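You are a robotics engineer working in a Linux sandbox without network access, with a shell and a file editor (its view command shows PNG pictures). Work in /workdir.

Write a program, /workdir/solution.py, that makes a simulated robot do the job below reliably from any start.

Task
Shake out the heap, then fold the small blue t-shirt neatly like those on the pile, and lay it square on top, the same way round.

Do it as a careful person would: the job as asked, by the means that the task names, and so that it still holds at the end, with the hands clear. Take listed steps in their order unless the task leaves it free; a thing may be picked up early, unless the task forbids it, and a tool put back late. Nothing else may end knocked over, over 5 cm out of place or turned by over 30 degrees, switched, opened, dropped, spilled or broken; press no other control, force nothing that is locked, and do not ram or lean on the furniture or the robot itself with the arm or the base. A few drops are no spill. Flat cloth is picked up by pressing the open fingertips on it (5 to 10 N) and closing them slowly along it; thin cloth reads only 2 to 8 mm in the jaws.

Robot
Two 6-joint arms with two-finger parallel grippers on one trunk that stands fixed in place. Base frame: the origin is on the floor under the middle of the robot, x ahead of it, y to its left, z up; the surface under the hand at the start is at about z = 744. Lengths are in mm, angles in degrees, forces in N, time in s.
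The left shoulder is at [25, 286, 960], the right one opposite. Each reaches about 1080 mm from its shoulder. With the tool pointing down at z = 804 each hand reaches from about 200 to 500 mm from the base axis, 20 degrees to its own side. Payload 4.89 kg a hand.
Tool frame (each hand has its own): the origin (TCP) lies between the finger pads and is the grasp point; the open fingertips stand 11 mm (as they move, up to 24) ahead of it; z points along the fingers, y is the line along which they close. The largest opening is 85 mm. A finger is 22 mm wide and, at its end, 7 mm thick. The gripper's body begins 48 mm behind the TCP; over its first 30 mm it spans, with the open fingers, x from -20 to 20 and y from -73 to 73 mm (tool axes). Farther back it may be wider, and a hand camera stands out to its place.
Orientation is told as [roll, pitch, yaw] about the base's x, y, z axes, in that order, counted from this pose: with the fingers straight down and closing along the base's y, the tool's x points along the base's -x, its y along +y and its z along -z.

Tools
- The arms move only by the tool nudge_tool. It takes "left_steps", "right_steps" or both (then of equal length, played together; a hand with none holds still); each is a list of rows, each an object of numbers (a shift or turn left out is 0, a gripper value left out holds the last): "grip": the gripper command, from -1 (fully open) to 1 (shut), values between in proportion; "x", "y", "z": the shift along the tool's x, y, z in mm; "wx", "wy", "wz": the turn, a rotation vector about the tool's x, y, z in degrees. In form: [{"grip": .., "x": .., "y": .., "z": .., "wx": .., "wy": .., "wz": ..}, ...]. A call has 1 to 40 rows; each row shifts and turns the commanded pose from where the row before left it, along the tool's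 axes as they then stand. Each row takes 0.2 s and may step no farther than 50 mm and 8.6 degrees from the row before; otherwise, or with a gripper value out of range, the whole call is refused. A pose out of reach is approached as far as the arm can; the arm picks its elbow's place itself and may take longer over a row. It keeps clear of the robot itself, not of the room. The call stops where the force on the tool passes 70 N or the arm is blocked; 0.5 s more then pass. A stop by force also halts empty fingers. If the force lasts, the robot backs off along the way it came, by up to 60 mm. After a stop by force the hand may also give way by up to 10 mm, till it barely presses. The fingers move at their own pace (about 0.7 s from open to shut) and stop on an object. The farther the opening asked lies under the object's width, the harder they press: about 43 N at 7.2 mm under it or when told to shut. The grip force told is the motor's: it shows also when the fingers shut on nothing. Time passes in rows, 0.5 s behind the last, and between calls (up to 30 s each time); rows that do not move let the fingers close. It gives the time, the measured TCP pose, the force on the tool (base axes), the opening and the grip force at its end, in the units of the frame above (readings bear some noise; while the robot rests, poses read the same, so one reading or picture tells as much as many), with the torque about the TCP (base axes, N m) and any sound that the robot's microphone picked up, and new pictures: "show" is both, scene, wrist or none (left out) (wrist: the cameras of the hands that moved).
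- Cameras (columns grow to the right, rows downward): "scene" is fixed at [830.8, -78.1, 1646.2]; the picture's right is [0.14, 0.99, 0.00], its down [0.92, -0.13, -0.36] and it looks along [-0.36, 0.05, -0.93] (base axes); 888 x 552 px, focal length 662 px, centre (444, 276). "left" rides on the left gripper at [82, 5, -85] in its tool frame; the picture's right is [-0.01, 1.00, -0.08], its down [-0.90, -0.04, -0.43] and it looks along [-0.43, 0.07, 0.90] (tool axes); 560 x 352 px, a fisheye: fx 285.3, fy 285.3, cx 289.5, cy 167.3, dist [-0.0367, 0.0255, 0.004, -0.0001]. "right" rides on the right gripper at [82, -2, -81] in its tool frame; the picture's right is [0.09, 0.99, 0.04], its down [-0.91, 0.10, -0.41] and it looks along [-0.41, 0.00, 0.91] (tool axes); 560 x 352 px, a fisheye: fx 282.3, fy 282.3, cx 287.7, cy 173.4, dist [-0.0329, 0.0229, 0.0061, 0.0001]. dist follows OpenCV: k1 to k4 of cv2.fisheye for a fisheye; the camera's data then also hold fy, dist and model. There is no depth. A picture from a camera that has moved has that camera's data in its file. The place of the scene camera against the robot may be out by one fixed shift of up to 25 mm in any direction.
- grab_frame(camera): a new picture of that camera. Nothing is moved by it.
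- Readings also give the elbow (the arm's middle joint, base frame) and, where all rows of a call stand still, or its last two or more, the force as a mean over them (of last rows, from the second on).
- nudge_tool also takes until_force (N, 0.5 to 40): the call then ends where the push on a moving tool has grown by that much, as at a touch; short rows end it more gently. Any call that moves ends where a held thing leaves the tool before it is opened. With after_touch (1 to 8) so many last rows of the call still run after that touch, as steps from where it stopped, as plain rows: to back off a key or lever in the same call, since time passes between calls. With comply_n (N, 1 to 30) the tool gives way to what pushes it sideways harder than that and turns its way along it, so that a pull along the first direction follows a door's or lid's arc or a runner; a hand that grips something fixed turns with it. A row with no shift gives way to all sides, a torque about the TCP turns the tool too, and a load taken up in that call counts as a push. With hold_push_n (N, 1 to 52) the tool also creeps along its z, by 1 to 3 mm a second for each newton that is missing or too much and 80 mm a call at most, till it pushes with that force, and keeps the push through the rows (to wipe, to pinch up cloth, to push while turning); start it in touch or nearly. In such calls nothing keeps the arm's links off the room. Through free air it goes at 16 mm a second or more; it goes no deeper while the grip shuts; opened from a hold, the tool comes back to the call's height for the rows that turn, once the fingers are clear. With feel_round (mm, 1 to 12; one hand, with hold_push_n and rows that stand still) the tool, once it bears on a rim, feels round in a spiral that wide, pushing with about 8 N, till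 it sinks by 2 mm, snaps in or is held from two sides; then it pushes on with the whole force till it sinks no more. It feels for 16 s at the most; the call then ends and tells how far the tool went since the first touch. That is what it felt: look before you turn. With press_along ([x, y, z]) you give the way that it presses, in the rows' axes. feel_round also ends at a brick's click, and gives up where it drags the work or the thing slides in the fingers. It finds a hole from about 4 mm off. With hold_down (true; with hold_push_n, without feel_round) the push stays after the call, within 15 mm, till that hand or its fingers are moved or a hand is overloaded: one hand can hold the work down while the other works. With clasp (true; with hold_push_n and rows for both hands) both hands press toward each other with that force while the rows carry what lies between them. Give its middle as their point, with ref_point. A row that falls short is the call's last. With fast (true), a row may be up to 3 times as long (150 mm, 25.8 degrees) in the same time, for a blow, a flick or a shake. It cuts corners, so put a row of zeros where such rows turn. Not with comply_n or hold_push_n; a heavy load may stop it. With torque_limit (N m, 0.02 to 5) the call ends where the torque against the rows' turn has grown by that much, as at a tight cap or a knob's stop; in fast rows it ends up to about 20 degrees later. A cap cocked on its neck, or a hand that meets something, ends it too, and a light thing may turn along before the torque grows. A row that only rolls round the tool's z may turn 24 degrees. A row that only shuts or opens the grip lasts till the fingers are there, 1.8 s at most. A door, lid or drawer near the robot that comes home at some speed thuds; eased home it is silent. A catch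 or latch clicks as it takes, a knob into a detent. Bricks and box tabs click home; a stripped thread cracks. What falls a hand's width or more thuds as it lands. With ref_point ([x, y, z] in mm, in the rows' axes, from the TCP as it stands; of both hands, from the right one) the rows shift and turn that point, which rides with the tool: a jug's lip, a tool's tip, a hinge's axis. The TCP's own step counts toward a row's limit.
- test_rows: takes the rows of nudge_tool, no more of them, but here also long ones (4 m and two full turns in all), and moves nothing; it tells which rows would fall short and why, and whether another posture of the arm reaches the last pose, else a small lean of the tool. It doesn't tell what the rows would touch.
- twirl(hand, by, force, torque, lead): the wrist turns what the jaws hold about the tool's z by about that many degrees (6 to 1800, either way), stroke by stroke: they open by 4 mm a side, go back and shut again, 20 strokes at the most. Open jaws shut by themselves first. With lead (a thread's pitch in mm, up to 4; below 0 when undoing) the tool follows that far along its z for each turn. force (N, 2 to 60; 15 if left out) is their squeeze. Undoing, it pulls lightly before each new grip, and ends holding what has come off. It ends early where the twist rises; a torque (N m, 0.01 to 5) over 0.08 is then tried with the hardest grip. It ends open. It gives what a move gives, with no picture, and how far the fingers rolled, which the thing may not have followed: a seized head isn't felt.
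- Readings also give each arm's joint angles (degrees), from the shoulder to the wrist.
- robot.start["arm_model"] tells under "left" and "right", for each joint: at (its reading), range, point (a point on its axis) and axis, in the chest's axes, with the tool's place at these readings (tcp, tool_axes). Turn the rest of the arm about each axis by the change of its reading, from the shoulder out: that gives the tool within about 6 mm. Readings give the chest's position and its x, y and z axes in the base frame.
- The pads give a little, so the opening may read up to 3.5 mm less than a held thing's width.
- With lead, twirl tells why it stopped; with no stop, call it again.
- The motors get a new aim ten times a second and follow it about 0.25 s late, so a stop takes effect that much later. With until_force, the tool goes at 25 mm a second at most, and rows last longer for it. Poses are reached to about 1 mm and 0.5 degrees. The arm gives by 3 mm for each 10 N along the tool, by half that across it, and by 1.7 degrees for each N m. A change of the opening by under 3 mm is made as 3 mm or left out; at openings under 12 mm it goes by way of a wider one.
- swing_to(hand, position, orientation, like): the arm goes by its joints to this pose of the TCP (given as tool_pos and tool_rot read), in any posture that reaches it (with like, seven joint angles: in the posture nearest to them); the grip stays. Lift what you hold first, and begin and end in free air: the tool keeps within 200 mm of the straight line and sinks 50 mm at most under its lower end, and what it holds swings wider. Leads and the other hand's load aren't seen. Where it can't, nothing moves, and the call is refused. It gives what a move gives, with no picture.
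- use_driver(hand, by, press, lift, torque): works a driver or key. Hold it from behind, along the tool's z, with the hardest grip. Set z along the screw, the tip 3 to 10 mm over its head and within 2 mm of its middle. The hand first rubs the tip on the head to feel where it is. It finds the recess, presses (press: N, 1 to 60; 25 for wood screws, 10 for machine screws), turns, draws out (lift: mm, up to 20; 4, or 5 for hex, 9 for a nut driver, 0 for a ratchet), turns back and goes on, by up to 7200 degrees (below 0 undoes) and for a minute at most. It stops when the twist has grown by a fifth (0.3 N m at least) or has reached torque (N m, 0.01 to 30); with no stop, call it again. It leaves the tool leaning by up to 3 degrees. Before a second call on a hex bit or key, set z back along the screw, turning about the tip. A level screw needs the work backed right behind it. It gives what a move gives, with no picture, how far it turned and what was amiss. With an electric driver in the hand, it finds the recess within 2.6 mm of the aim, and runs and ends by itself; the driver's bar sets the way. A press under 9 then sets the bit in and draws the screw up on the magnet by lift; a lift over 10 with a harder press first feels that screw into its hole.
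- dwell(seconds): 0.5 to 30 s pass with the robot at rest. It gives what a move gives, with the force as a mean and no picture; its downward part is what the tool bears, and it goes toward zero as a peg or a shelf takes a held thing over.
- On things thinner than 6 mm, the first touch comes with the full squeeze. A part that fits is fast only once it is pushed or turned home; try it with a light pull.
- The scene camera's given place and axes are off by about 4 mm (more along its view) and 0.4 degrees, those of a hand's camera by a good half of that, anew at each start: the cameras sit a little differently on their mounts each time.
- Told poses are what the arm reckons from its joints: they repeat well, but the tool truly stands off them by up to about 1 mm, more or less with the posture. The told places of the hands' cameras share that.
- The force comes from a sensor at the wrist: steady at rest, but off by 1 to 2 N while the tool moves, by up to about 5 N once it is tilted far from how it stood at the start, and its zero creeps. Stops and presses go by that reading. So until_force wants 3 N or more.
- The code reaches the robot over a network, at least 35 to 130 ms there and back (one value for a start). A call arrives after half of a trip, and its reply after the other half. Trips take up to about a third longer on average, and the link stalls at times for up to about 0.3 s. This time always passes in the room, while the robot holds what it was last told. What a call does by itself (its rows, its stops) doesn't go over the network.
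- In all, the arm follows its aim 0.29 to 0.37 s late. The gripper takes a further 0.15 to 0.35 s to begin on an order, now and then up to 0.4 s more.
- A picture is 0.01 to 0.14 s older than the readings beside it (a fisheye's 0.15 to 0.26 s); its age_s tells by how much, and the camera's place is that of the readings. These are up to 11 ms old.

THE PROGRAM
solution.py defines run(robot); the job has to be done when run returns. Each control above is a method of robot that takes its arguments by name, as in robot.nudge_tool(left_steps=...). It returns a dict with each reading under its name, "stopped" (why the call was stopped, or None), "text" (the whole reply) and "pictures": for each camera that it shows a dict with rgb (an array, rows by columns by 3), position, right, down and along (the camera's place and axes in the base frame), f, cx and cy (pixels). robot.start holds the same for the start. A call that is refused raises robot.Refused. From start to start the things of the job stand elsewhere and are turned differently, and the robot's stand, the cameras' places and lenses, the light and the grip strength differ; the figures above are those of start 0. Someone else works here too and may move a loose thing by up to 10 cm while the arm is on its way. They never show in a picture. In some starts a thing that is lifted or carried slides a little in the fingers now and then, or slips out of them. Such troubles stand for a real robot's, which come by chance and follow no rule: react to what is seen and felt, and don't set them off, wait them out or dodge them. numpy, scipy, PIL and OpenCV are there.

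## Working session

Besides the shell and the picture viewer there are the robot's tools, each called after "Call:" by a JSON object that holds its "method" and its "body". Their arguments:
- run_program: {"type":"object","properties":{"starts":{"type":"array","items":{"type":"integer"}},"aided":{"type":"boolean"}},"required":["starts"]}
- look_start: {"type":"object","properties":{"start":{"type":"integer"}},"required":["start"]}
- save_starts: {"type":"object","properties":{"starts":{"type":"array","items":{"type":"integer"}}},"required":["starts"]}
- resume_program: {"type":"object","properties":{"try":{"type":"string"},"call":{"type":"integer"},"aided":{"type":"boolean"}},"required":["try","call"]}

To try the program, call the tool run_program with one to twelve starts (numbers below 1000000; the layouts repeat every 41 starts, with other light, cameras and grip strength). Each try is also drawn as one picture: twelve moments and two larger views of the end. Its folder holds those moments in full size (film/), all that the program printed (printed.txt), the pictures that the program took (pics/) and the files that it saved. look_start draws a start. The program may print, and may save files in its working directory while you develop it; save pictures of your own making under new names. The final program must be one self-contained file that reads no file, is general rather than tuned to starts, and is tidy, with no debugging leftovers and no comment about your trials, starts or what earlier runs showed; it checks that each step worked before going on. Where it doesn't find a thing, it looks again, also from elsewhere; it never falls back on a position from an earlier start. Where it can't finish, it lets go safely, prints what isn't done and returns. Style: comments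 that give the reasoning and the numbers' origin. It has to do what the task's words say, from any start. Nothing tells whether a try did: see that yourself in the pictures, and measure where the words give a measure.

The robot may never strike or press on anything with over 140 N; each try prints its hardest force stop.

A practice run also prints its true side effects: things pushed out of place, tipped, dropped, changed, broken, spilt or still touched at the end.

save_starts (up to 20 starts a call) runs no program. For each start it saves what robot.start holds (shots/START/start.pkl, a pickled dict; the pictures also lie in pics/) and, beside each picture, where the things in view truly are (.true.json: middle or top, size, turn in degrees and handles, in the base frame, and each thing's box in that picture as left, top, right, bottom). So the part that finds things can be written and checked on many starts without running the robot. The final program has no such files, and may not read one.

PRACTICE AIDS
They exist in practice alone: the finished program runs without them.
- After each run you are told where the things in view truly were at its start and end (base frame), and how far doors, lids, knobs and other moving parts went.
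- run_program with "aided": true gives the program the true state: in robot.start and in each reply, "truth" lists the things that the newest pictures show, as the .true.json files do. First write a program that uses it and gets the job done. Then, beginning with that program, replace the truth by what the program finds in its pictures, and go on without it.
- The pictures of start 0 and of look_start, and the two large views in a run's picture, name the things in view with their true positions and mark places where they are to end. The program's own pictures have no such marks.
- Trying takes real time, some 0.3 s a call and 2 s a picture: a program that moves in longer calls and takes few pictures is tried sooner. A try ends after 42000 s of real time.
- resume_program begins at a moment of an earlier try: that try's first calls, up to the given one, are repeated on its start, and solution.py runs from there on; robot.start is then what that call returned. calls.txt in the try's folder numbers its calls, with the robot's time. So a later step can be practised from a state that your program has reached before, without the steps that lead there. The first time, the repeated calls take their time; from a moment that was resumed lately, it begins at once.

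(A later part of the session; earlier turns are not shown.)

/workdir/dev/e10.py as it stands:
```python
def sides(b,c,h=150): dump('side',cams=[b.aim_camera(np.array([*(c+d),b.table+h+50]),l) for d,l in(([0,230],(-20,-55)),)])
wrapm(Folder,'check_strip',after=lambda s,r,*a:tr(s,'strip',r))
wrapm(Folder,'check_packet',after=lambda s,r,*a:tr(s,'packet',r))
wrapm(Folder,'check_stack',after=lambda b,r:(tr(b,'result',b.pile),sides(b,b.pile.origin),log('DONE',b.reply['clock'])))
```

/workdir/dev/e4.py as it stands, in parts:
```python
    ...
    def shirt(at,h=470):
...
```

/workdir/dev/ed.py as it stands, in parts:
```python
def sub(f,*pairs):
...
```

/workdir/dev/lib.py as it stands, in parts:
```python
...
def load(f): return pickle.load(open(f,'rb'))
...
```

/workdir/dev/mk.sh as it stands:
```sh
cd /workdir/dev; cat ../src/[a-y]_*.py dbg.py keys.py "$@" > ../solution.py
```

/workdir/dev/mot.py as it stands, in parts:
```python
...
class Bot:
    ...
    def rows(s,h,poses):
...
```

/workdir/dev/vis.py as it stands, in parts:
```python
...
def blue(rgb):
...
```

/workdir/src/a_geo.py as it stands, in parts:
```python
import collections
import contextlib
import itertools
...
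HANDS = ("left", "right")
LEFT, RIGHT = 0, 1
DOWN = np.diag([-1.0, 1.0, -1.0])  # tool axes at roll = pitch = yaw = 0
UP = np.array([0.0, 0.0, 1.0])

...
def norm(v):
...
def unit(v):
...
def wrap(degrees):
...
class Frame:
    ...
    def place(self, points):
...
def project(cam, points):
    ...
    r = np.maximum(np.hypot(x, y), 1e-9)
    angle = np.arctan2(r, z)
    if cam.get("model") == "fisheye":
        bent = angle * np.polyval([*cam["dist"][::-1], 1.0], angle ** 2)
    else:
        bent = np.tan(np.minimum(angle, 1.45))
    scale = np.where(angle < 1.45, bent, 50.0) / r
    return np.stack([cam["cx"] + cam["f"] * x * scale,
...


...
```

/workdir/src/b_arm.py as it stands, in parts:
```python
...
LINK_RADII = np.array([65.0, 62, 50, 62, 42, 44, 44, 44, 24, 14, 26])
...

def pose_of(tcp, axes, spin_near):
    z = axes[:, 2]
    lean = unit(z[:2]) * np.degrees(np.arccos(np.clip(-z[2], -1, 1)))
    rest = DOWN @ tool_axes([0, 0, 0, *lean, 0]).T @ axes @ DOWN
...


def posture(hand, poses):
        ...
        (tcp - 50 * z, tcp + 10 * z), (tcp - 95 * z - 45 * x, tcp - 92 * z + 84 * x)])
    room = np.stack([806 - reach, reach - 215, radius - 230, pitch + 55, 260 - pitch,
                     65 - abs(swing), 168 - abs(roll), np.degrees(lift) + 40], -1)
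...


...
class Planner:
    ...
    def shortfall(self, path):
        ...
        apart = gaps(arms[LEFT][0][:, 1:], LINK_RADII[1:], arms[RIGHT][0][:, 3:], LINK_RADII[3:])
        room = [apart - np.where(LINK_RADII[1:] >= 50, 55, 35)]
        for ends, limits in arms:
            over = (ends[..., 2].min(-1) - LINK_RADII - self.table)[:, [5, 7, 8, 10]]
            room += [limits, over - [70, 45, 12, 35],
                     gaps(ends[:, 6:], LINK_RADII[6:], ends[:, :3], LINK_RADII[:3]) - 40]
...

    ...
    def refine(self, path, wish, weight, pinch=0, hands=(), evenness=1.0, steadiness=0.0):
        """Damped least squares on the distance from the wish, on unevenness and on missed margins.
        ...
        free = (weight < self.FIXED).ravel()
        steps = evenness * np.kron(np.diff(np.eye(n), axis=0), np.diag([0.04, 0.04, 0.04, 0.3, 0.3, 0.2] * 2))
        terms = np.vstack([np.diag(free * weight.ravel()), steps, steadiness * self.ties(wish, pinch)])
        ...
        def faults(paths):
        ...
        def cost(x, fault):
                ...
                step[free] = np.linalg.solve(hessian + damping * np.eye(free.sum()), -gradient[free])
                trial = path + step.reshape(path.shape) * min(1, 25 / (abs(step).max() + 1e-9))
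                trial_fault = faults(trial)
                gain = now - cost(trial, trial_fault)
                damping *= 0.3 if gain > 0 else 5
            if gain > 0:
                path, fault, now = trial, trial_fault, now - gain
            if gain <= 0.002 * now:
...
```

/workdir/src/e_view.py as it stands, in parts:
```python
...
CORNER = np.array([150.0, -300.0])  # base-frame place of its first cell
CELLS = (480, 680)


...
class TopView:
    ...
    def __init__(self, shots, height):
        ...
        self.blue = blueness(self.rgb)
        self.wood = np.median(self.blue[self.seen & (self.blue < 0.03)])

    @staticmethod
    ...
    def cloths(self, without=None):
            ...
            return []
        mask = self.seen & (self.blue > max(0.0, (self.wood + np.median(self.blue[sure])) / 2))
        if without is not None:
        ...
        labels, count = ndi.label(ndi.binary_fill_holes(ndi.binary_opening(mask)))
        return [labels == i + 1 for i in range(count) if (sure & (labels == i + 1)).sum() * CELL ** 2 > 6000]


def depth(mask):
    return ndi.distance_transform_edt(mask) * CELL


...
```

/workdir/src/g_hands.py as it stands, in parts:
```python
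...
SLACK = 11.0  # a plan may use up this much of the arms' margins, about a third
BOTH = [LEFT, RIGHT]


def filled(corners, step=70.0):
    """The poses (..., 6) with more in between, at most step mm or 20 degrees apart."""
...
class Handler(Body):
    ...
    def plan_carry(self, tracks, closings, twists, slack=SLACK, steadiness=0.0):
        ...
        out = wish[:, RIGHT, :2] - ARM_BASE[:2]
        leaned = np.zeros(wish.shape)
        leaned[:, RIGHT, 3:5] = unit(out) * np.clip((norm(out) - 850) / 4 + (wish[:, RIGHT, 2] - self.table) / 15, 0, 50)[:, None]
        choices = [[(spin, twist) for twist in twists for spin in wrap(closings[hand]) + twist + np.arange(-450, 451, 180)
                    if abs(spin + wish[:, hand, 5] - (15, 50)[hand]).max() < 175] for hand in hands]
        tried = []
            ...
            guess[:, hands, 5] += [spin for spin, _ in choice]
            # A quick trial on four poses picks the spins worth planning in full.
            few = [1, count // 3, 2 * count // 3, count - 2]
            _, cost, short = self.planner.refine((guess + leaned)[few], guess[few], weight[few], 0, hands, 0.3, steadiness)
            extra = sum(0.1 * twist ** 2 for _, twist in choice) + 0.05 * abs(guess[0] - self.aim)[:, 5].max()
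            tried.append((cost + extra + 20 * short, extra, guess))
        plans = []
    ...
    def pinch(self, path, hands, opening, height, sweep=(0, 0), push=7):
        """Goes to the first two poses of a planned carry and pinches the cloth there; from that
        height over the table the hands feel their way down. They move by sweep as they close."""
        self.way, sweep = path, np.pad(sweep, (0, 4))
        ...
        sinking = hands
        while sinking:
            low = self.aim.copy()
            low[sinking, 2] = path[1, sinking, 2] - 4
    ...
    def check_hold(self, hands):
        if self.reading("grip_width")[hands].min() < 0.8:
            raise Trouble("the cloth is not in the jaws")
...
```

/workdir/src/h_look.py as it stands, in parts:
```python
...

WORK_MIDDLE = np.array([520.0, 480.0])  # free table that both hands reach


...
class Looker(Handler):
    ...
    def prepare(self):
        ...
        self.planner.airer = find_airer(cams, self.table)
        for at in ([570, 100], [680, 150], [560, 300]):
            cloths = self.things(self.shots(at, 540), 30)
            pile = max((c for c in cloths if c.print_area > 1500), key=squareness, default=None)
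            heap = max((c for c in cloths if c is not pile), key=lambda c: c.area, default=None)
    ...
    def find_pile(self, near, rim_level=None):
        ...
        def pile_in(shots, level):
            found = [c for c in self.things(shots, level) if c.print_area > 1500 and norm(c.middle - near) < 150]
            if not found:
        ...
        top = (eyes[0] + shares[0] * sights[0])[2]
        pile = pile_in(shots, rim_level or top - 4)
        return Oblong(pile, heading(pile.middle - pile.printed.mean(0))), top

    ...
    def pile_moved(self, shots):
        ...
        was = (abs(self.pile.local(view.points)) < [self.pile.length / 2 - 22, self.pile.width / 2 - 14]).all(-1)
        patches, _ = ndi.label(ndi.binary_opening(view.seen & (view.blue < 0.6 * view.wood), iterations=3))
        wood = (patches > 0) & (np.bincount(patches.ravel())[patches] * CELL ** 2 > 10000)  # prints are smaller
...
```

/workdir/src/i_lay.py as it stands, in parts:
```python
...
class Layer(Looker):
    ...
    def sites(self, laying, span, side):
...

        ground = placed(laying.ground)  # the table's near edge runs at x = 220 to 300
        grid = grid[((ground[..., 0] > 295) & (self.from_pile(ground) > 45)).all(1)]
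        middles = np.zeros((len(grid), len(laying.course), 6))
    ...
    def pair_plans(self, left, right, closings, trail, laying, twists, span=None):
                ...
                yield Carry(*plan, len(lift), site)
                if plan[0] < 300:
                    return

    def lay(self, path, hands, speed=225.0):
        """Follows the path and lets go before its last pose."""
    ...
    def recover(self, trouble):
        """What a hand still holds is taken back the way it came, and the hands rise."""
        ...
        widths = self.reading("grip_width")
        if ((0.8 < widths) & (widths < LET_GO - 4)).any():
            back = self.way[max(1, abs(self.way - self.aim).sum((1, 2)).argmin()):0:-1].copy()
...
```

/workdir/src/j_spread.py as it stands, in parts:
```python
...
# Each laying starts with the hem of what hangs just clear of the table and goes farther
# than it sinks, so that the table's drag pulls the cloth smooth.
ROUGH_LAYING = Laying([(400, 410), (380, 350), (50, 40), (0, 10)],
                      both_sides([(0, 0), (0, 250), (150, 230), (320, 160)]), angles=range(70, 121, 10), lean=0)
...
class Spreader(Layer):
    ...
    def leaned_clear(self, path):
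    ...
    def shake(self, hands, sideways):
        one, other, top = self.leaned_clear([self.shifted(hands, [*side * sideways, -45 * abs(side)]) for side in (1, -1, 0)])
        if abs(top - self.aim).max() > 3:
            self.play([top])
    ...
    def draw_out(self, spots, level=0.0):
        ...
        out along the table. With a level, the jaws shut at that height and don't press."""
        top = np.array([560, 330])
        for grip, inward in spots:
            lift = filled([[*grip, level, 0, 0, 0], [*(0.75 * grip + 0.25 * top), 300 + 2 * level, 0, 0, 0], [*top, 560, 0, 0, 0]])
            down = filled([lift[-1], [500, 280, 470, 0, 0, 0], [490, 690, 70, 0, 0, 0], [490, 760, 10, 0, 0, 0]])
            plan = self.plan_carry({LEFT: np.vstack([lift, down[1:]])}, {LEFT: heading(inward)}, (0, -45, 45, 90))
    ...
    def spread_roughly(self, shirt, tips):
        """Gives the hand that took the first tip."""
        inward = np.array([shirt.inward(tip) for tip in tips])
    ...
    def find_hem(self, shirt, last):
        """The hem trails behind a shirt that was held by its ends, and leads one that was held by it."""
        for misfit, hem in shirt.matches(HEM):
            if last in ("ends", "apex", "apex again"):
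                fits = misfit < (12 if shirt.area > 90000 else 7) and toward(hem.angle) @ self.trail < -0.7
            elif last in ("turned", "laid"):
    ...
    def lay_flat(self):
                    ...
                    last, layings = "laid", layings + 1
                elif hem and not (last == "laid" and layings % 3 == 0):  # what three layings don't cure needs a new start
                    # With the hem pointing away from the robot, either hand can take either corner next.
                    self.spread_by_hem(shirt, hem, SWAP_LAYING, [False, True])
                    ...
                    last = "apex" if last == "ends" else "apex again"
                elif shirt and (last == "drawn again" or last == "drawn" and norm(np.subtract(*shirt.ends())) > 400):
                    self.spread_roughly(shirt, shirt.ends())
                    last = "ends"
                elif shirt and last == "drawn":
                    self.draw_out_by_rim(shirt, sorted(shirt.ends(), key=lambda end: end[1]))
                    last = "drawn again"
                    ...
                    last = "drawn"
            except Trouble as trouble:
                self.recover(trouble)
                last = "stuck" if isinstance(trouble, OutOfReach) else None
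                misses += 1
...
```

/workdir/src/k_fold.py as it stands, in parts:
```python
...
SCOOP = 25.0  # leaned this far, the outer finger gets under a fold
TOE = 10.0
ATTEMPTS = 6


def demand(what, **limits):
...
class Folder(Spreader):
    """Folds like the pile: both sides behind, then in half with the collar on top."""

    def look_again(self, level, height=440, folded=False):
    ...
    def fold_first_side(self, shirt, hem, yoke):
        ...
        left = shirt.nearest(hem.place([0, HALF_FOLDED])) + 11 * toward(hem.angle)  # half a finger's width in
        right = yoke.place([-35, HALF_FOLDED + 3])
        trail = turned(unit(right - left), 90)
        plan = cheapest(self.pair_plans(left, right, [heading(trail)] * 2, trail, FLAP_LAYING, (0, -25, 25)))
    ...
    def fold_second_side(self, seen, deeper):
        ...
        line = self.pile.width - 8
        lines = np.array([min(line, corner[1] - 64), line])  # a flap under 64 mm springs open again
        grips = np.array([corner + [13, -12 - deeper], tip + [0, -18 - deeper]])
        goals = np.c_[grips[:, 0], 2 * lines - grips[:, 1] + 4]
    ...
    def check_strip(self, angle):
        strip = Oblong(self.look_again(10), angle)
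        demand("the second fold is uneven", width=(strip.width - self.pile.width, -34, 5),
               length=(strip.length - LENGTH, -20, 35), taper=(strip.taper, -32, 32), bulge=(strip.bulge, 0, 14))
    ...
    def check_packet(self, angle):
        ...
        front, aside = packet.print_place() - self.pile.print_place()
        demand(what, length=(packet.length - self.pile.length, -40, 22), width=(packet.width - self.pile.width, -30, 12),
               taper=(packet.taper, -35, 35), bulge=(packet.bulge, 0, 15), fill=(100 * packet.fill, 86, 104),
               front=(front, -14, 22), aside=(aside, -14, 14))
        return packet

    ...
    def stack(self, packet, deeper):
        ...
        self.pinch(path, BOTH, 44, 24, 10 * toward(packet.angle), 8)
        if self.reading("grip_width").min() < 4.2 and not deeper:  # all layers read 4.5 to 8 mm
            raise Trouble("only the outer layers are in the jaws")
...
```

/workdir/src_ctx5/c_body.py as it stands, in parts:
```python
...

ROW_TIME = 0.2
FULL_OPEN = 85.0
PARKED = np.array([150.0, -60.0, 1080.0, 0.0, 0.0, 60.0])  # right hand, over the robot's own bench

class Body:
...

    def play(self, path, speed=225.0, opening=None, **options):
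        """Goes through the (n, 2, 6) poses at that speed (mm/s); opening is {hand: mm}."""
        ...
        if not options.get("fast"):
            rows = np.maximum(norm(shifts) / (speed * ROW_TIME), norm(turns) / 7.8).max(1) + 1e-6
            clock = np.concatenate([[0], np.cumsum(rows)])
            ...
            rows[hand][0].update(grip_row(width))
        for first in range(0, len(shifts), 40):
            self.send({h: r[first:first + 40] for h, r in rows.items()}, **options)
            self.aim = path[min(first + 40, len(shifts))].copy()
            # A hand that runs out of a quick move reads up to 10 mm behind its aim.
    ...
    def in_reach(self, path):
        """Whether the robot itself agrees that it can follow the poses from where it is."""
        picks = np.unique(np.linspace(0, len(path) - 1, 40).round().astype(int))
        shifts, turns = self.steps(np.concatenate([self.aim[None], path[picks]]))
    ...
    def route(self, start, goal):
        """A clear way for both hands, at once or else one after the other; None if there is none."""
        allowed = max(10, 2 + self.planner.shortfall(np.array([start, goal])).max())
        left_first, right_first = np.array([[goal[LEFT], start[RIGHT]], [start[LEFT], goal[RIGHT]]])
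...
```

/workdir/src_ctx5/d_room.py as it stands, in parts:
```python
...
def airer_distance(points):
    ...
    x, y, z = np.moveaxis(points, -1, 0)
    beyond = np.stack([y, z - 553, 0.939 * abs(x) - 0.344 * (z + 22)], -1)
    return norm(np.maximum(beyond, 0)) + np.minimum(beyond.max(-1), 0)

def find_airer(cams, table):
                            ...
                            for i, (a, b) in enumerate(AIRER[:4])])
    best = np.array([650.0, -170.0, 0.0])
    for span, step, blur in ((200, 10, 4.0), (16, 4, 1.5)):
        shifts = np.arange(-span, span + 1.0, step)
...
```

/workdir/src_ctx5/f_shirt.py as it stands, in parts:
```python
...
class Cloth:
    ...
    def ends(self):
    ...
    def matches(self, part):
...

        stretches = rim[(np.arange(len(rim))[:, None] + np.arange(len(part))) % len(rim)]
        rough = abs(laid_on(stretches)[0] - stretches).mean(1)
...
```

View /workdir/pics/m0.png

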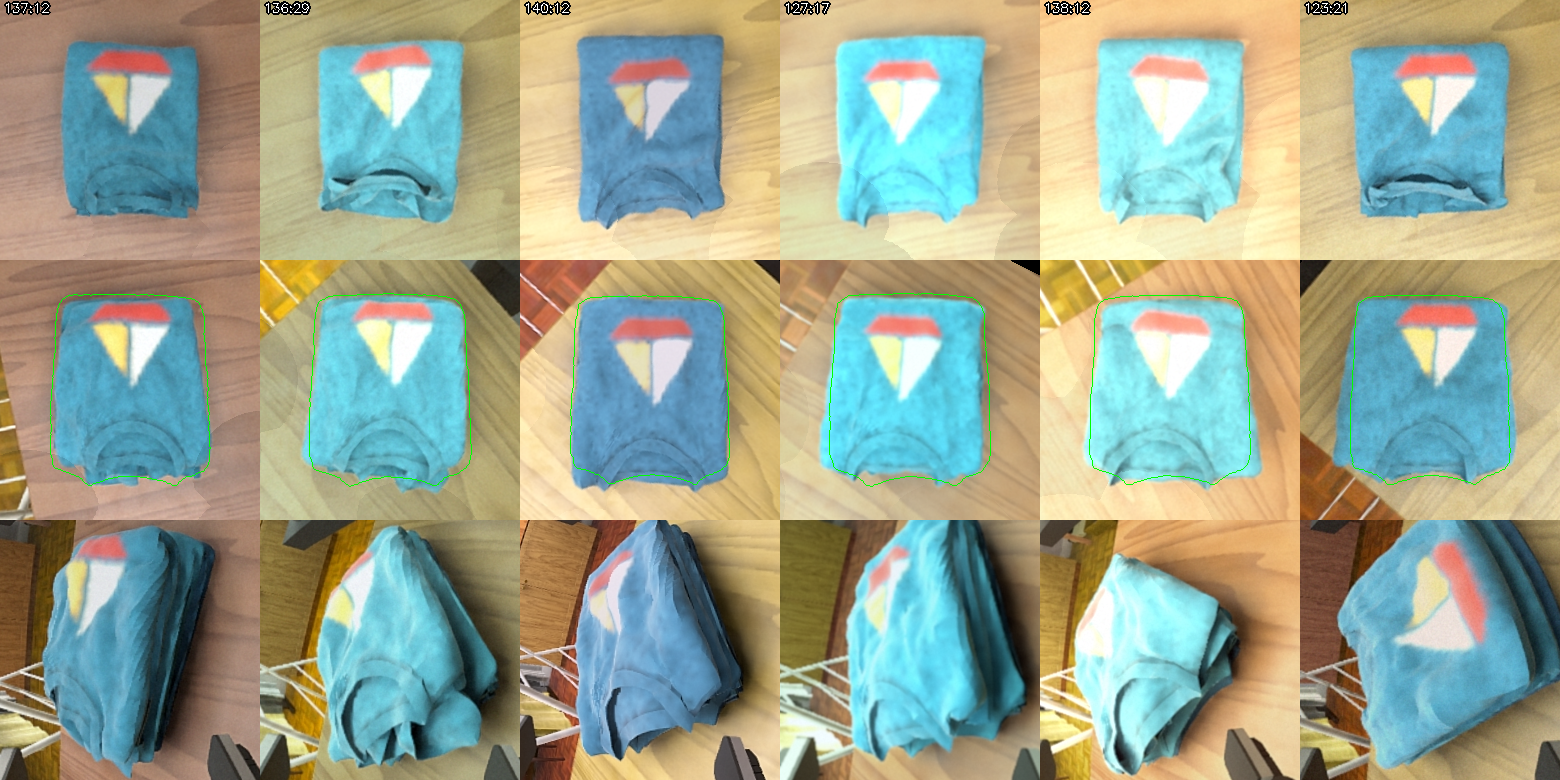

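```bash
cd /workdir; cp -r src src_ctx6; cat dev/ed.py; cd dev; cat > /tmp/ed1.py <<'E'
from ed import sub
sub('a_geo',
'import collections\n', '''"""Shakes out a heaped t-shirt, folds it like those on the pile and lays it on top of them.

Cloth that hangs from two points takes a known shape. So the shirt is shaken out and laid down by
ever better grips until it lies flat. Then both sides are folded behind, the strip is folded in half
with the collar on top, and the packet is carried to the pile. The left hand's camera measures the
outcome of every step; a shirt that is not neat is shaken out and folded anew.

Lengths are in mm and angles in degrees, in the base frame unless another one is named.
"""
import collections
''',
'LEFT, RIGHT = 0, 1\n', 'LEFT, RIGHT = 0, 1\nBOTH = [LEFT, RIGHT]\n',
'''    angle = np.arctan2(r, z)
''', '''    angle, widest = np.arctan2(r, z), 1.45  # radians; no lens here sees that far out
''',
'np.minimum(angle, 1.45)', 'np.minimum(angle, widest)',
'angle < 1.45, bent', 'angle < widest, bent')

sub('b_arm',
'''def pose_of(tcp, axes, spin_near):
''', '''def pose_of(tcp, axes, spin_near):
    """The six numbers of a tool frame; the spin is not wrapped, as the wrist's turns count."""
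''',
'''    room = np.stack([806''', '''    # The arm is kept off full stretch (817 mm), off the postures in which its joints would have
    # to whirl or its wrist would meet its forearm, and within half a turn of the last joint.
    room = np.stack([806''',
'''        room = [apart - np.where''', '''        # The margins cover the capsules' roughness and the corners that a quick arm cuts.
        room = [apart - np.where''',
'''            over = (ends[..., 2].min(-1) - LINK_RADII - self.table)[:, [5, 7, 8, 10]]
''', '''            # Over the table: wrist, gripper, knuckles and camera.
            over = (ends[..., 2].min(-1) - LINK_RADII - self.table)[:, [5, 7, 8, 10]]
''',
'''        steps = evenness *''', '''        # A degree of lean moves the wrist by some 6 mm, and weighs about that much more than a mm.
        steps = evenness *''')

sub('c_body',
'ROW_TIME = 0.2\nFULL_OPEN = 85.0\n', '''ROW_TIME, MAX_ROWS, FULL_OPEN = 0.2, 40, 85.0  # from the brief
ROW_TURN = 7.8  # a tenth under what a row may turn
TOP_SPEED = 225.0  # mm/s, a tenth under what a row may step
''',
'def play(self, path, speed=225.0,', 'def play(self, path, speed=TOP_SPEED,',
'norm(turns) / 7.8', 'norm(turns) / ROW_TURN',
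'''len(shifts), 40):
            self.send({h: r[first:first + 40] for h, r in rows.items()}, **options)
            self.aim = path[min(first + 40, len(shifts))].copy()''', '''len(shifts), MAX_ROWS):
            self.send({h: r[first:first + MAX_ROWS] for h, r in rows.items()}, **options)
            self.aim = path[min(first + MAX_ROWS, len(shifts))].copy()''',
'len(path) - 1, 40).round()', 'len(path) - 1, MAX_ROWS).round()',
'''        allowed = max(10,''', '''        # The way may be as tight as its ends already are.
        allowed = max(10,''')

sub('d_room',
'''    beyond = np.stack([y, z - 553, 0.939 * abs(x) - 0.344 * (z + 22)], -1)
''', '''    crossing, top = AIRER[1]
    out, _, up = unit(top - crossing)
    beyond = np.stack([y, z - top[2], up * abs(x) - out * (z - crossing[2])], -1)
''',
'''    best = np.array([650.0, -170.0, 0.0])
''', '''    best = np.array([650.0, -170.0, 0.0])  # a coarse search round the table's right end, then a fine one
''')

sub('e_view',
'CELLS = (480, 680)\n', 'CELLS = (480, 680)  # all of the table that the arms reach\n',
'''        self.wood = np.median(self.blue[self.seen & (self.blue < 0.03)])
''', '''        self.wood = np.median(self.blue[self.seen & (self.blue < 0.03)])  # shifts with the light's colour
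''',
'''        mask = self.seen & (self.blue > max(0.0,''', '''        # Halfway between wood and cloth, a blurred edge is cut where it truly lies.
        mask = self.seen & (self.blue > max(0.0,''',
'''        return [labels == i + 1 for i in range(count) if''', '''        # The smallest patch that counts is a sixth of a folded shirt.
        return [labels == i + 1 for i in range(count) if''',
'''def depth(mask):
''', '''def depth(mask):
    """How far each cell lies inside the mask."""
''')

sub('f_shirt',
'''        stretches = rim[''', '''        # The part is slid round the rim, and each place that suits is refined by nearest points.
        stretches = rim[''')

sub('g_hands',
'BOTH = [LEFT, RIGHT]\n', 'EMPTY = 0.8  # cloth reads 2 mm or more in shut jaws, and nothing reads 0\n',
'''        leaned = np.zeros(wish.shape)
        leaned[:, RIGHT, 3:5] = unit(out) * np.clip((norm(out) - 850) / 4 + (wish[:, RIGHT, 2] - self.table) / 15, 0, 50)[:, None]
        choices = [[(spin, twist) for twist in twists for spin in wrap(closings[hand]) + twist + np.arange(-450, 451, 180)
                    if abs''', '''        lean = (norm(out) - 850) / 4 + (wish[:, RIGHT, 2] - self.table) / 15
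        leaned = np.zeros(wish.shape)
        leaned[:, RIGHT, 3:5] = unit(out) * np.clip(lean, 0, 50)[:, None]
        # The jaws close alike every half turn; each wrist has about a full turn to choose from.
        choices = [[(spin, twist) for twist in twists
                    for spin in wrap(closings[hand]) + twist + np.arange(-450, 451, 180)
                    if abs''',
'''            # A quick trial on four poses picks the spins worth planning in full.
''', '''            # A rough plan on four poses picks the spins worth planning in full.
''',
'''            _, cost, short = self.planner.refine((guess + leaned)[few], guess[few], weight[few], 0, hands, 0.3, steadiness)
''', '''            _, cost, short = self.planner.refine((guess + leaned)[few], guess[few], weight[few],
                                                 0, hands, 0.3, steadiness)
''',
'''height over the table the hands feel their way down. They move by sweep as they close."""''',
'''height over the table the hands feel their way down. They move by sweep as they close,
        slowly and pressing with 5 to 10 N as the brief asks."""''',
'''        while sinking:
''', '''        while sinking:  # the first touch stops both hands, so the other one goes on alone
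''',
'''self.reading("grip_width")[hands].min() < 0.8''', '''self.reading("grip_width")[hands].min() < EMPTY''')

sub('h_look',
'''WORK_MIDDLE = np.array([520.0, 480.0])  # free table that both hands reach
''', '''WORK_MIDDLE = np.array([520.0, 480.0])  # table that both hands reach, away from the airer
PRINT_SEEN = 1500.0  # mm2, a third of the boat printed on a shirt's front
''',
'''        for at in ([570, 100], [680, 150], [560, 300]):
''', '''        for at in ([570, 100], [680, 150], [560, 300]):  # the pile is the squarest thing that shows a print
''',
'''(c for c in cloths if c.print_area > 1500)''', '''(c for c in cloths if c.print_area > PRINT_SEEN)''',
'''if c.print_area > 1500 and norm(c.middle - near) < 150]''', '''if c.print_area > PRINT_SEEN and norm(c.middle - near) < 150]''',
'''        pile = pile_in(shots, rim_level or top - 4)
''', '''        pile = pile_in(shots, rim_level or top - 4)  # the rounded rim lies a little under the top
        # The print lies at the folded end, so the collar is the other way.
''',
'''        patches, _ = ndi.label(''', '''        patches, _ = ndi.label(''')

sub('i_lay',
'''  # the table's near edge runs at x = 220 to 300
''', '''  # the cloth keeps off the pile, and off the table's edge by the robot
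''',
'def lay(self, path, hands, speed=225.0):', 'def lay(self, path, hands, speed=TOP_SPEED):',
'(0.8 < widths)', '(EMPTY < widths)',
'''                if plan[0] < 300:
''', '''                if plan[0] < 300:  # the hands hardly have to lean, so no better site is sought
''')

sub('j_spread',
'''# than it sinks, so that the table's drag pulls the cloth smooth.
''', '''# than it sinks, so that the table's drag pulls the cloth smooth. The grounds follow the shirt's cut.
''',
'''        one, other, top = self.leaned_clear([self.shifted(hands, [*side * sideways, -45 * abs(side)]) for side in (1, -1, 0)])
''', '''        """Two quick swings each way; every pose comes twice, as fast rows cut corners."""
        one, other, top = self.leaned_clear([self.shifted(hands, [*side * sideways, -45 * abs(side)])
                                             for side in (1, -1, 0)])
''',
'''        top = np.array([560, 330])
''', '''        top = np.array([560, 330])  # there it is held 560 mm high, which is its longest diagonal
''',
'''            lift = filled([[*grip, level, 0, 0, 0], [*(0.75 * grip + 0.25 * top), 300 + 2 * level, 0, 0, 0], [*top, 560, 0, 0, 0]])
''', '''            # It rises steeply at first, so that it isn't dragged over the pile.
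            lift = filled([[*grip, level, 0, 0, 0], [*(0.75 * grip + 0.25 * top), 300 + 2 * level, 0, 0, 0],
                           [*top, 560, 0, 0, 0]])
''',
'''        """Gives the hand that took the first tip."""''', '''        """Lays the shirt out from two tips whose distance is felt. Gives the hand that took the first."""''',
'''                fits = misfit < (12 if shirt.area > 90000 else 7) and toward''', '''                fits = misfit < 7.5 and toward''',
'''        """The hem trails behind a shirt that was held by its ends, and leads one that was held by it."""''',
'''        """The hem trails behind a shirt that was held by its ends, and leads one that was held by it.
        The better its place is known, the worse it may fit."""''',
'''                elif hem and not (last == "laid" and layings % 3 == 0):  # what three layings don't cure needs a new start
''', '''                elif hem and not (last == "laid" and layings % 3 == 0):  # after three layings, from a tip again
''',
'''                elif shirt and (last == "drawn again" or last == "drawn" and norm(np.subtract(*shirt.ends())) > 400):
''', '''                elif shirt and (last == "drawn again" or last == "drawn" and norm(np.subtract(*shirt.ends())) > 400):
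''',
'''                elif shirt and last == "drawn":
''', '''                elif shirt and last == "drawn":  # shorter than the shirt is long: it hung doubled
''')

sub('k_fold',
'TOE = 10.0\nATTEMPTS = 6\n', 'TOE = 10.0  # fingers that point this far inward keep the packet\'s hanging sides shut\nATTEMPTS = 8\n',
'''    """Folds like the pile: both sides behind, then in half with the collar on top."""
''', '''    """Folds like the pile: both sides behind, then in half with the collar on top. The checks
    between the folds let through what can still end within the brief's 25 mm and 15 mm."""
''',
'''        right = yoke.place([-35, HALF_FOLDED + 3])
''', '''        right = yoke.place([-35, HALF_FOLDED + 3])  # as far in from the sloping shoulder
''',
'''        lines = np.array([min(line, corner[1] - 64), line])  # a flap under 64 mm springs open again
''', '''        # The farther the hands turn to the pile, the more the shoulders fan out; but tucked in by
        # over 9 mm, the sleeve would reach across the strip. A flap under 64 mm springs open again.
        tuck = min(abs(self.pile.angle) / 7, 9)
        lines = np.array([min(line, corner[1] - 64), line - tuck])
''',
'strip.width - self.pile.width, -34, 5)', 'strip.width - self.pile.width, -36, 5)',
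'''        demand(what, length=(packet.length - self.pile.length, -40, 22), width=(packet.width - self.pile.width, -30, 12),
               taper=(packet.taper, -35, 35), bulge=(packet.bulge, 0, 15), fill=(100 * packet.fill, 86, 104),
''', '''        demand(what, length=(packet.length - self.pile.length, -40, 22),
               width=(packet.width - self.pile.width, -32, 12), taper=(packet.taper, -35, 35),
               bulge=(packet.bulge, 0, 15), fill=(100 * packet.fill, 86, 104),
''',
'''  # all layers read 4.5 to 8 mm''', '''  # with all layers it is 4.5 mm or more''',
'''        except Trouble as trouble:
            job.recover(trouble)
''', '''        # An outline that makes no sense fails in the arithmetic, and has the same cure.
        except (Trouble, robot.Refused, ValueError, IndexError, TypeError) as trouble:
            job.recover(trouble)
''')
E
PYTHONPATH=. python3 /tmp/ed1.py; cd ..; cat src/[a-y]_*.py > /tmp/clean.py; awk 'length>120{print FILENAME": "FNR": "length}' src/*.py; python3 -m pyflakes /tmp/clean.py 2>&1 | head; grep -n -i -E "trial|start[s ]|earlier|run [0-9]" /tmp/clean.py | grep '#\|"""' | head -20
```

```text
def sub(f,*pairs):
    p=f if '/' in f else '/workdir/src/'+f+'.py'; s=open(p).read()
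    for a,b in zip(pairs[::2],pairs[1::2]):
        if isinstance(a,tuple):
            i=s.index(a[0]); j=s.index(a[1],i+1) if a[1] else len(s); s=s[:i]+b+s[j:]
        else:
            assert s.count(a)==1,(s.count(a),a); s=s.replace(a,b)
    open(p,'w').write(s)
src/k_fold.py: 170: 123
python3.13: No module named pyflakes
706:        # The search starts with the right hand leaned out as far as its reach of some 850 mm asks.
789:        """The right hand starts beside or over the airer: it rises and swings about its base."""
992:# Each laying starts with the hem of what hangs just clear of the table and goes farther
```

```bash
cd /workdir; python3 - <<'E'
import json,glob
for k in range(20):
    f=glob.glob(f'shots/{k}/pics/*scene*.true.json')
    if not f: continue
    t=json.load(open(f[0])); t=t if isinstance(t,list) else t.get('things',t)
    print(k,[(x['name'][:6],[round(v) for v in x['centre'][:2]]) for x in t if x['name'].startswith(('small','folded')) and 'centre' in x])
E
grep -h "HEM laid" runs/015_start12*/log.txt | awk '{print $8}' | paste -s; sed -n 170p src/k_fold.py
```

```text
0 [('small ', [744, 37]), ('folded', [420, -51]), ('folded', [412, -49])]
1 [('small ', [713, 82]), ('folded', [374, 0]), ('folded', [369, -6])]
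2 [('small ', [730, -73]), ('folded', [414, -56]), ('folded', [407, -61])]
3 [('small ', [768, 41]), ('folded', [381, -41]), ('folded', [375, -47])]
4 [('small ', [739, 133]), ('folded', [432, 24])]
5 [('small ', [782, 85]), ('folded', [445, -3]), ('folded', [440, -9])]
6 [('small ', [748, 152]), ('folded', [410, 43]), ('folded', [409, 34])]
7 [('small ', [796, 142]), ('folded', [453, 37]), ('folded', [446, 32])]
8 [('small ', [735, 168]), ('folded', [417, 64]), ('folded', [411, 59])]
9 [('small ', [780, 129]), ('folded', [488, 42]), ('folded', [480, 39])]
10 [('small ', [757, 111]), ('folded', [538, -1]), ('folded', [530, 1])]
11 [('small ', [756, 8])]
12 [('small ', [765, 17])]
13 [('small ', [704, 40]), ('folded', [394, -26]), ('folded', [394, -34])]
14 [('small ', [811, 75]), ('folded', [469, -1]), ('folded', [462, -6])]
15 [('small ', [736, 107]), ('folded', [474, 4]), ('folded', [476, -4])]
16 [('small ', [811, 93]), ('folded', [415, 15])]
17 [('small ', [752, 93]), ('folded', [442, -4]), ('folded', [442, -13])]
18 [('small ', [740, 59]), ('folded', [407, -14]), ('folded', [400, -19])]
19 [('small ', [751, 104]), ('folded', [499, 34]), ('folded', [492, 31])]
0.0	5620.0	5464.0	0.0	5520.0	5284.0	5468.0	5448.0	5444.0
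               overhang=(beyond.max(), -20, 18), longer=(beyond[:, 0].sum(), -20, 20), wider=(beyond[:, 1].sum(), -20, 20),
```

```bash
cd /workdir/dev; cat > /tmp/ed2.py <<'E'
from ed import sub
sub('h_look','a third of the boat','about a quarter of the boat')
sub('j_spread','which is its longest diagonal','a little more than its diagonal')
sub('k_fold','''overhang=(beyond.max(), -20, 18), longer=(beyond[:, 0].sum(), -20, 20), wider=(beyond[:, 1].sum(), -20, 20),
               along=''','''overhang=(beyond.max(), -20, 18), longer=(beyond[:, 0].sum(), -20, 20),
               wider=(beyond[:, 1].sum(), -20, 20), along=''')
sub('b_arm','''                trial = path + step.reshape(path.shape) * min(1, 25 / (abs(step).max() + 1e-9))
                trial_fault = faults(trial)
                gain = now - cost(trial, trial_fault)''','''                bent = path + step.reshape(path.shape) * min(1, 25 / (abs(step).max() + 1e-9))
                bent_fault = faults(bent)
                gain = now - cost(bent, bent_fault)''','trial, trial_fault, now - gain','bent, bent_fault, now - gain')
E
PYTHONPATH=. python3 /tmp/ed2.py; cat t11.py; sh mk.sh e10.py; OMP_NUM_THREADS=1 timeout 550 python3 t11.py 0 4 2>&1 | tail -12
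```

```text
"""Dry run of the whole program on drawn shirts: t11.py STARTS"""
import os,fake,pickle,sys,numpy as np
os.makedirs('/tmp/w'+str(os.getpid()),exist_ok=True); src=open('../solution.py').read(); L=pickle.load(open('layouts.pkl','rb')); os.chdir('/tmp/w'+str(os.getpid())); exec(compile(src,'/workdir/solution.py','exec'))
def dump(*a,**k): pass
exec(open('/workdir/dev/why.py').read())
CUT=np.array(both_sides(NECKLINE+[(-115,247),(-191,193),(-178,156),(-430,156)]),float)
class V: pass
def drawn(poly,pr=None):
    v=V(); v.points=np.moveaxis(np.indices(CELLS),0,-1)*CELL+CORNER; m=np.zeros(CELLS,np.uint8); cv2.fillPoly(m,[to_cell(poly)[:,::-1].round().astype(np.int32)],1)
    v.seen=np.ones(CELLS,bool); v.blue=m*0.2
    if pr is not None: v.blue[norm(v.points-pr)<36]=-0.1
    return Cloth(v,m>0)
def rect(f,l,w,pr=None): return drawn(f.place(np.array([[1,1],[-1,1],[-1,-1],[1,-1]])*[l/2,w/2]),pr and f.place(pr))
def home(b): b.aim_camera(np.array([*b.expected,b.table+440]),(4,0))
S={}
for n in('draw_out','spread_roughly','spread_by_hem','fold_first_side','fold_second_side','fold_in_half','stack'): wrapm(Folder,n,before=lambda s,*a,n=n:S.update(act=n,a=a))
_c=cheapest
def cheapest(p): S['plan']=_c(p); return S['plan']
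def shirt_now(b,*_):
    home(b); act,a=S['act'],S['a']; P=CUT+[430,0]; Q=P.copy(); Q[:,0]=np.minimum(Q[:,0],320)
    if act is None: return drawn(np.array([[650,100],[750,100],[750,250],[650,250]]))
    if act=='draw_out': return drawn(np.array([[490,320],[430,500],[480,770],[560,500]]))
    if act=='spread_roughly': return drawn(Frame(b.held.mean(0)+300*b.trail,heading(-b.trail)).place(Q))
    if act=='spread_by_hem':
        f=Frame(b.held.mean(0)-12*b.trail,heading(b.trail)); S['n']+=1
        return drawn(f.place(P),f.place([270,0]) if S['n']>2 else None) if a[2] is HEM_LAYING else drawn(f.place(Q),f.place([250,0]) if S['n']<2 else None)
    if act=='fold_first_side': s=S['plan'].site; P=CUT+[232,82]; P[:,1]=np.maximum(P[:,1],0); return drawn(Frame(s.place([-12,0]),s.angle-90).place(P))
    if act=='fold_second_side': return rect(Frame(a[0][1].place([14,79]),a[0][1].angle),436,158)
    if act=='fold_in_half': return rect(Frame(a[0].place([-112,0]),a[0].angle+180),212,172,[-50,0])
def prep(b):
    l=S['l']; b.planner.table=l['table']; b.play([[[560,450,1100,0,0,0],PARKED]]); b.planner.airer=Frame(*l['airer']) if 'airer' in l else Frame(l['bars'][0,0,:2],heading(l['bars'][1,1]-l['bars'][0,1]))
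    b.pile=Oblong(rect(Frame(l['c'],l['az']),216,176,[-50,0]),l['az']); b.pile_top=41; b.expected=np.array([700,150.])
    b.find_pile=lambda n,lv=None:(b.aim_camera(np.array([*n,b.table+400]),(4,0)),(b.pile,72 if lv else 41))[1]
Looker.pile_moved=lambda *a:False; Looker.prepare=prep; Looker.find_shirt=shirt_now; ATTEMPTS=1
for k in map(int,sys.argv[1:]):
    S.update(act=None,a=None,l=L[k],n=0); _LOG.flush(); n0=len(open('log.txt').readlines()); print('---',k); run(fake.Fake(k,lambda *a:[])); _LOG.flush()
    T=[l.split('] ',1)[1].strip() for l in open('log.txt').readlines()[n0:] if l[0]=='[']
    if os.environ.get('V'): print('\n'.join(t for t in T if 'clk' not in t))
    else: print(' '.join(t.split()[1].strip('(,')+(t[t.index('[')+1:].replace(' ','') if T[T.index(t)-1][:8]=='ACT half' and '[' in t else '') for t in T if t[:4] in('plan','ACT ')),[t for t in T if 'LATE' in t or '!' in t])
--- 0
The shirt lies folded on the pile.
draw 2 rough 8 swap 25 hem 53 swap 13 hem 73 first 69 second None 96 half 260[[407,436,744,3,-8,-119],[347,329,744,12,33,-99]],[[743,247,766,-23,5,-121],[683,140,766,18,-12,-96]]]) carry 67 66 []
--- 4
The shirt lies folded on the pile.
draw 2 rough 13 swap 26 hem 75 swap 52 hem 77 first 102 second 84 half 332[[373,484,743,2,-15,-110],[332,369,743,4,42,-90]],[[737,354,765,-24,4,-111],[696,239,765,13,2,-87]]]) carry 259 138 []
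```

```bash
cd /workdir; cat src/[a-y]_*.py > solution.py; python3 -c "import solution; print(solution.run)"; wc -l solution.py; grep -n "open(\|pickle\|log(" solution.py; cp solution.py /workdir/dev/clean_v1.py; rm -rf __pycache__
```

```text
<function run at 0x7fb51f61f920>
1356 solution.py
```

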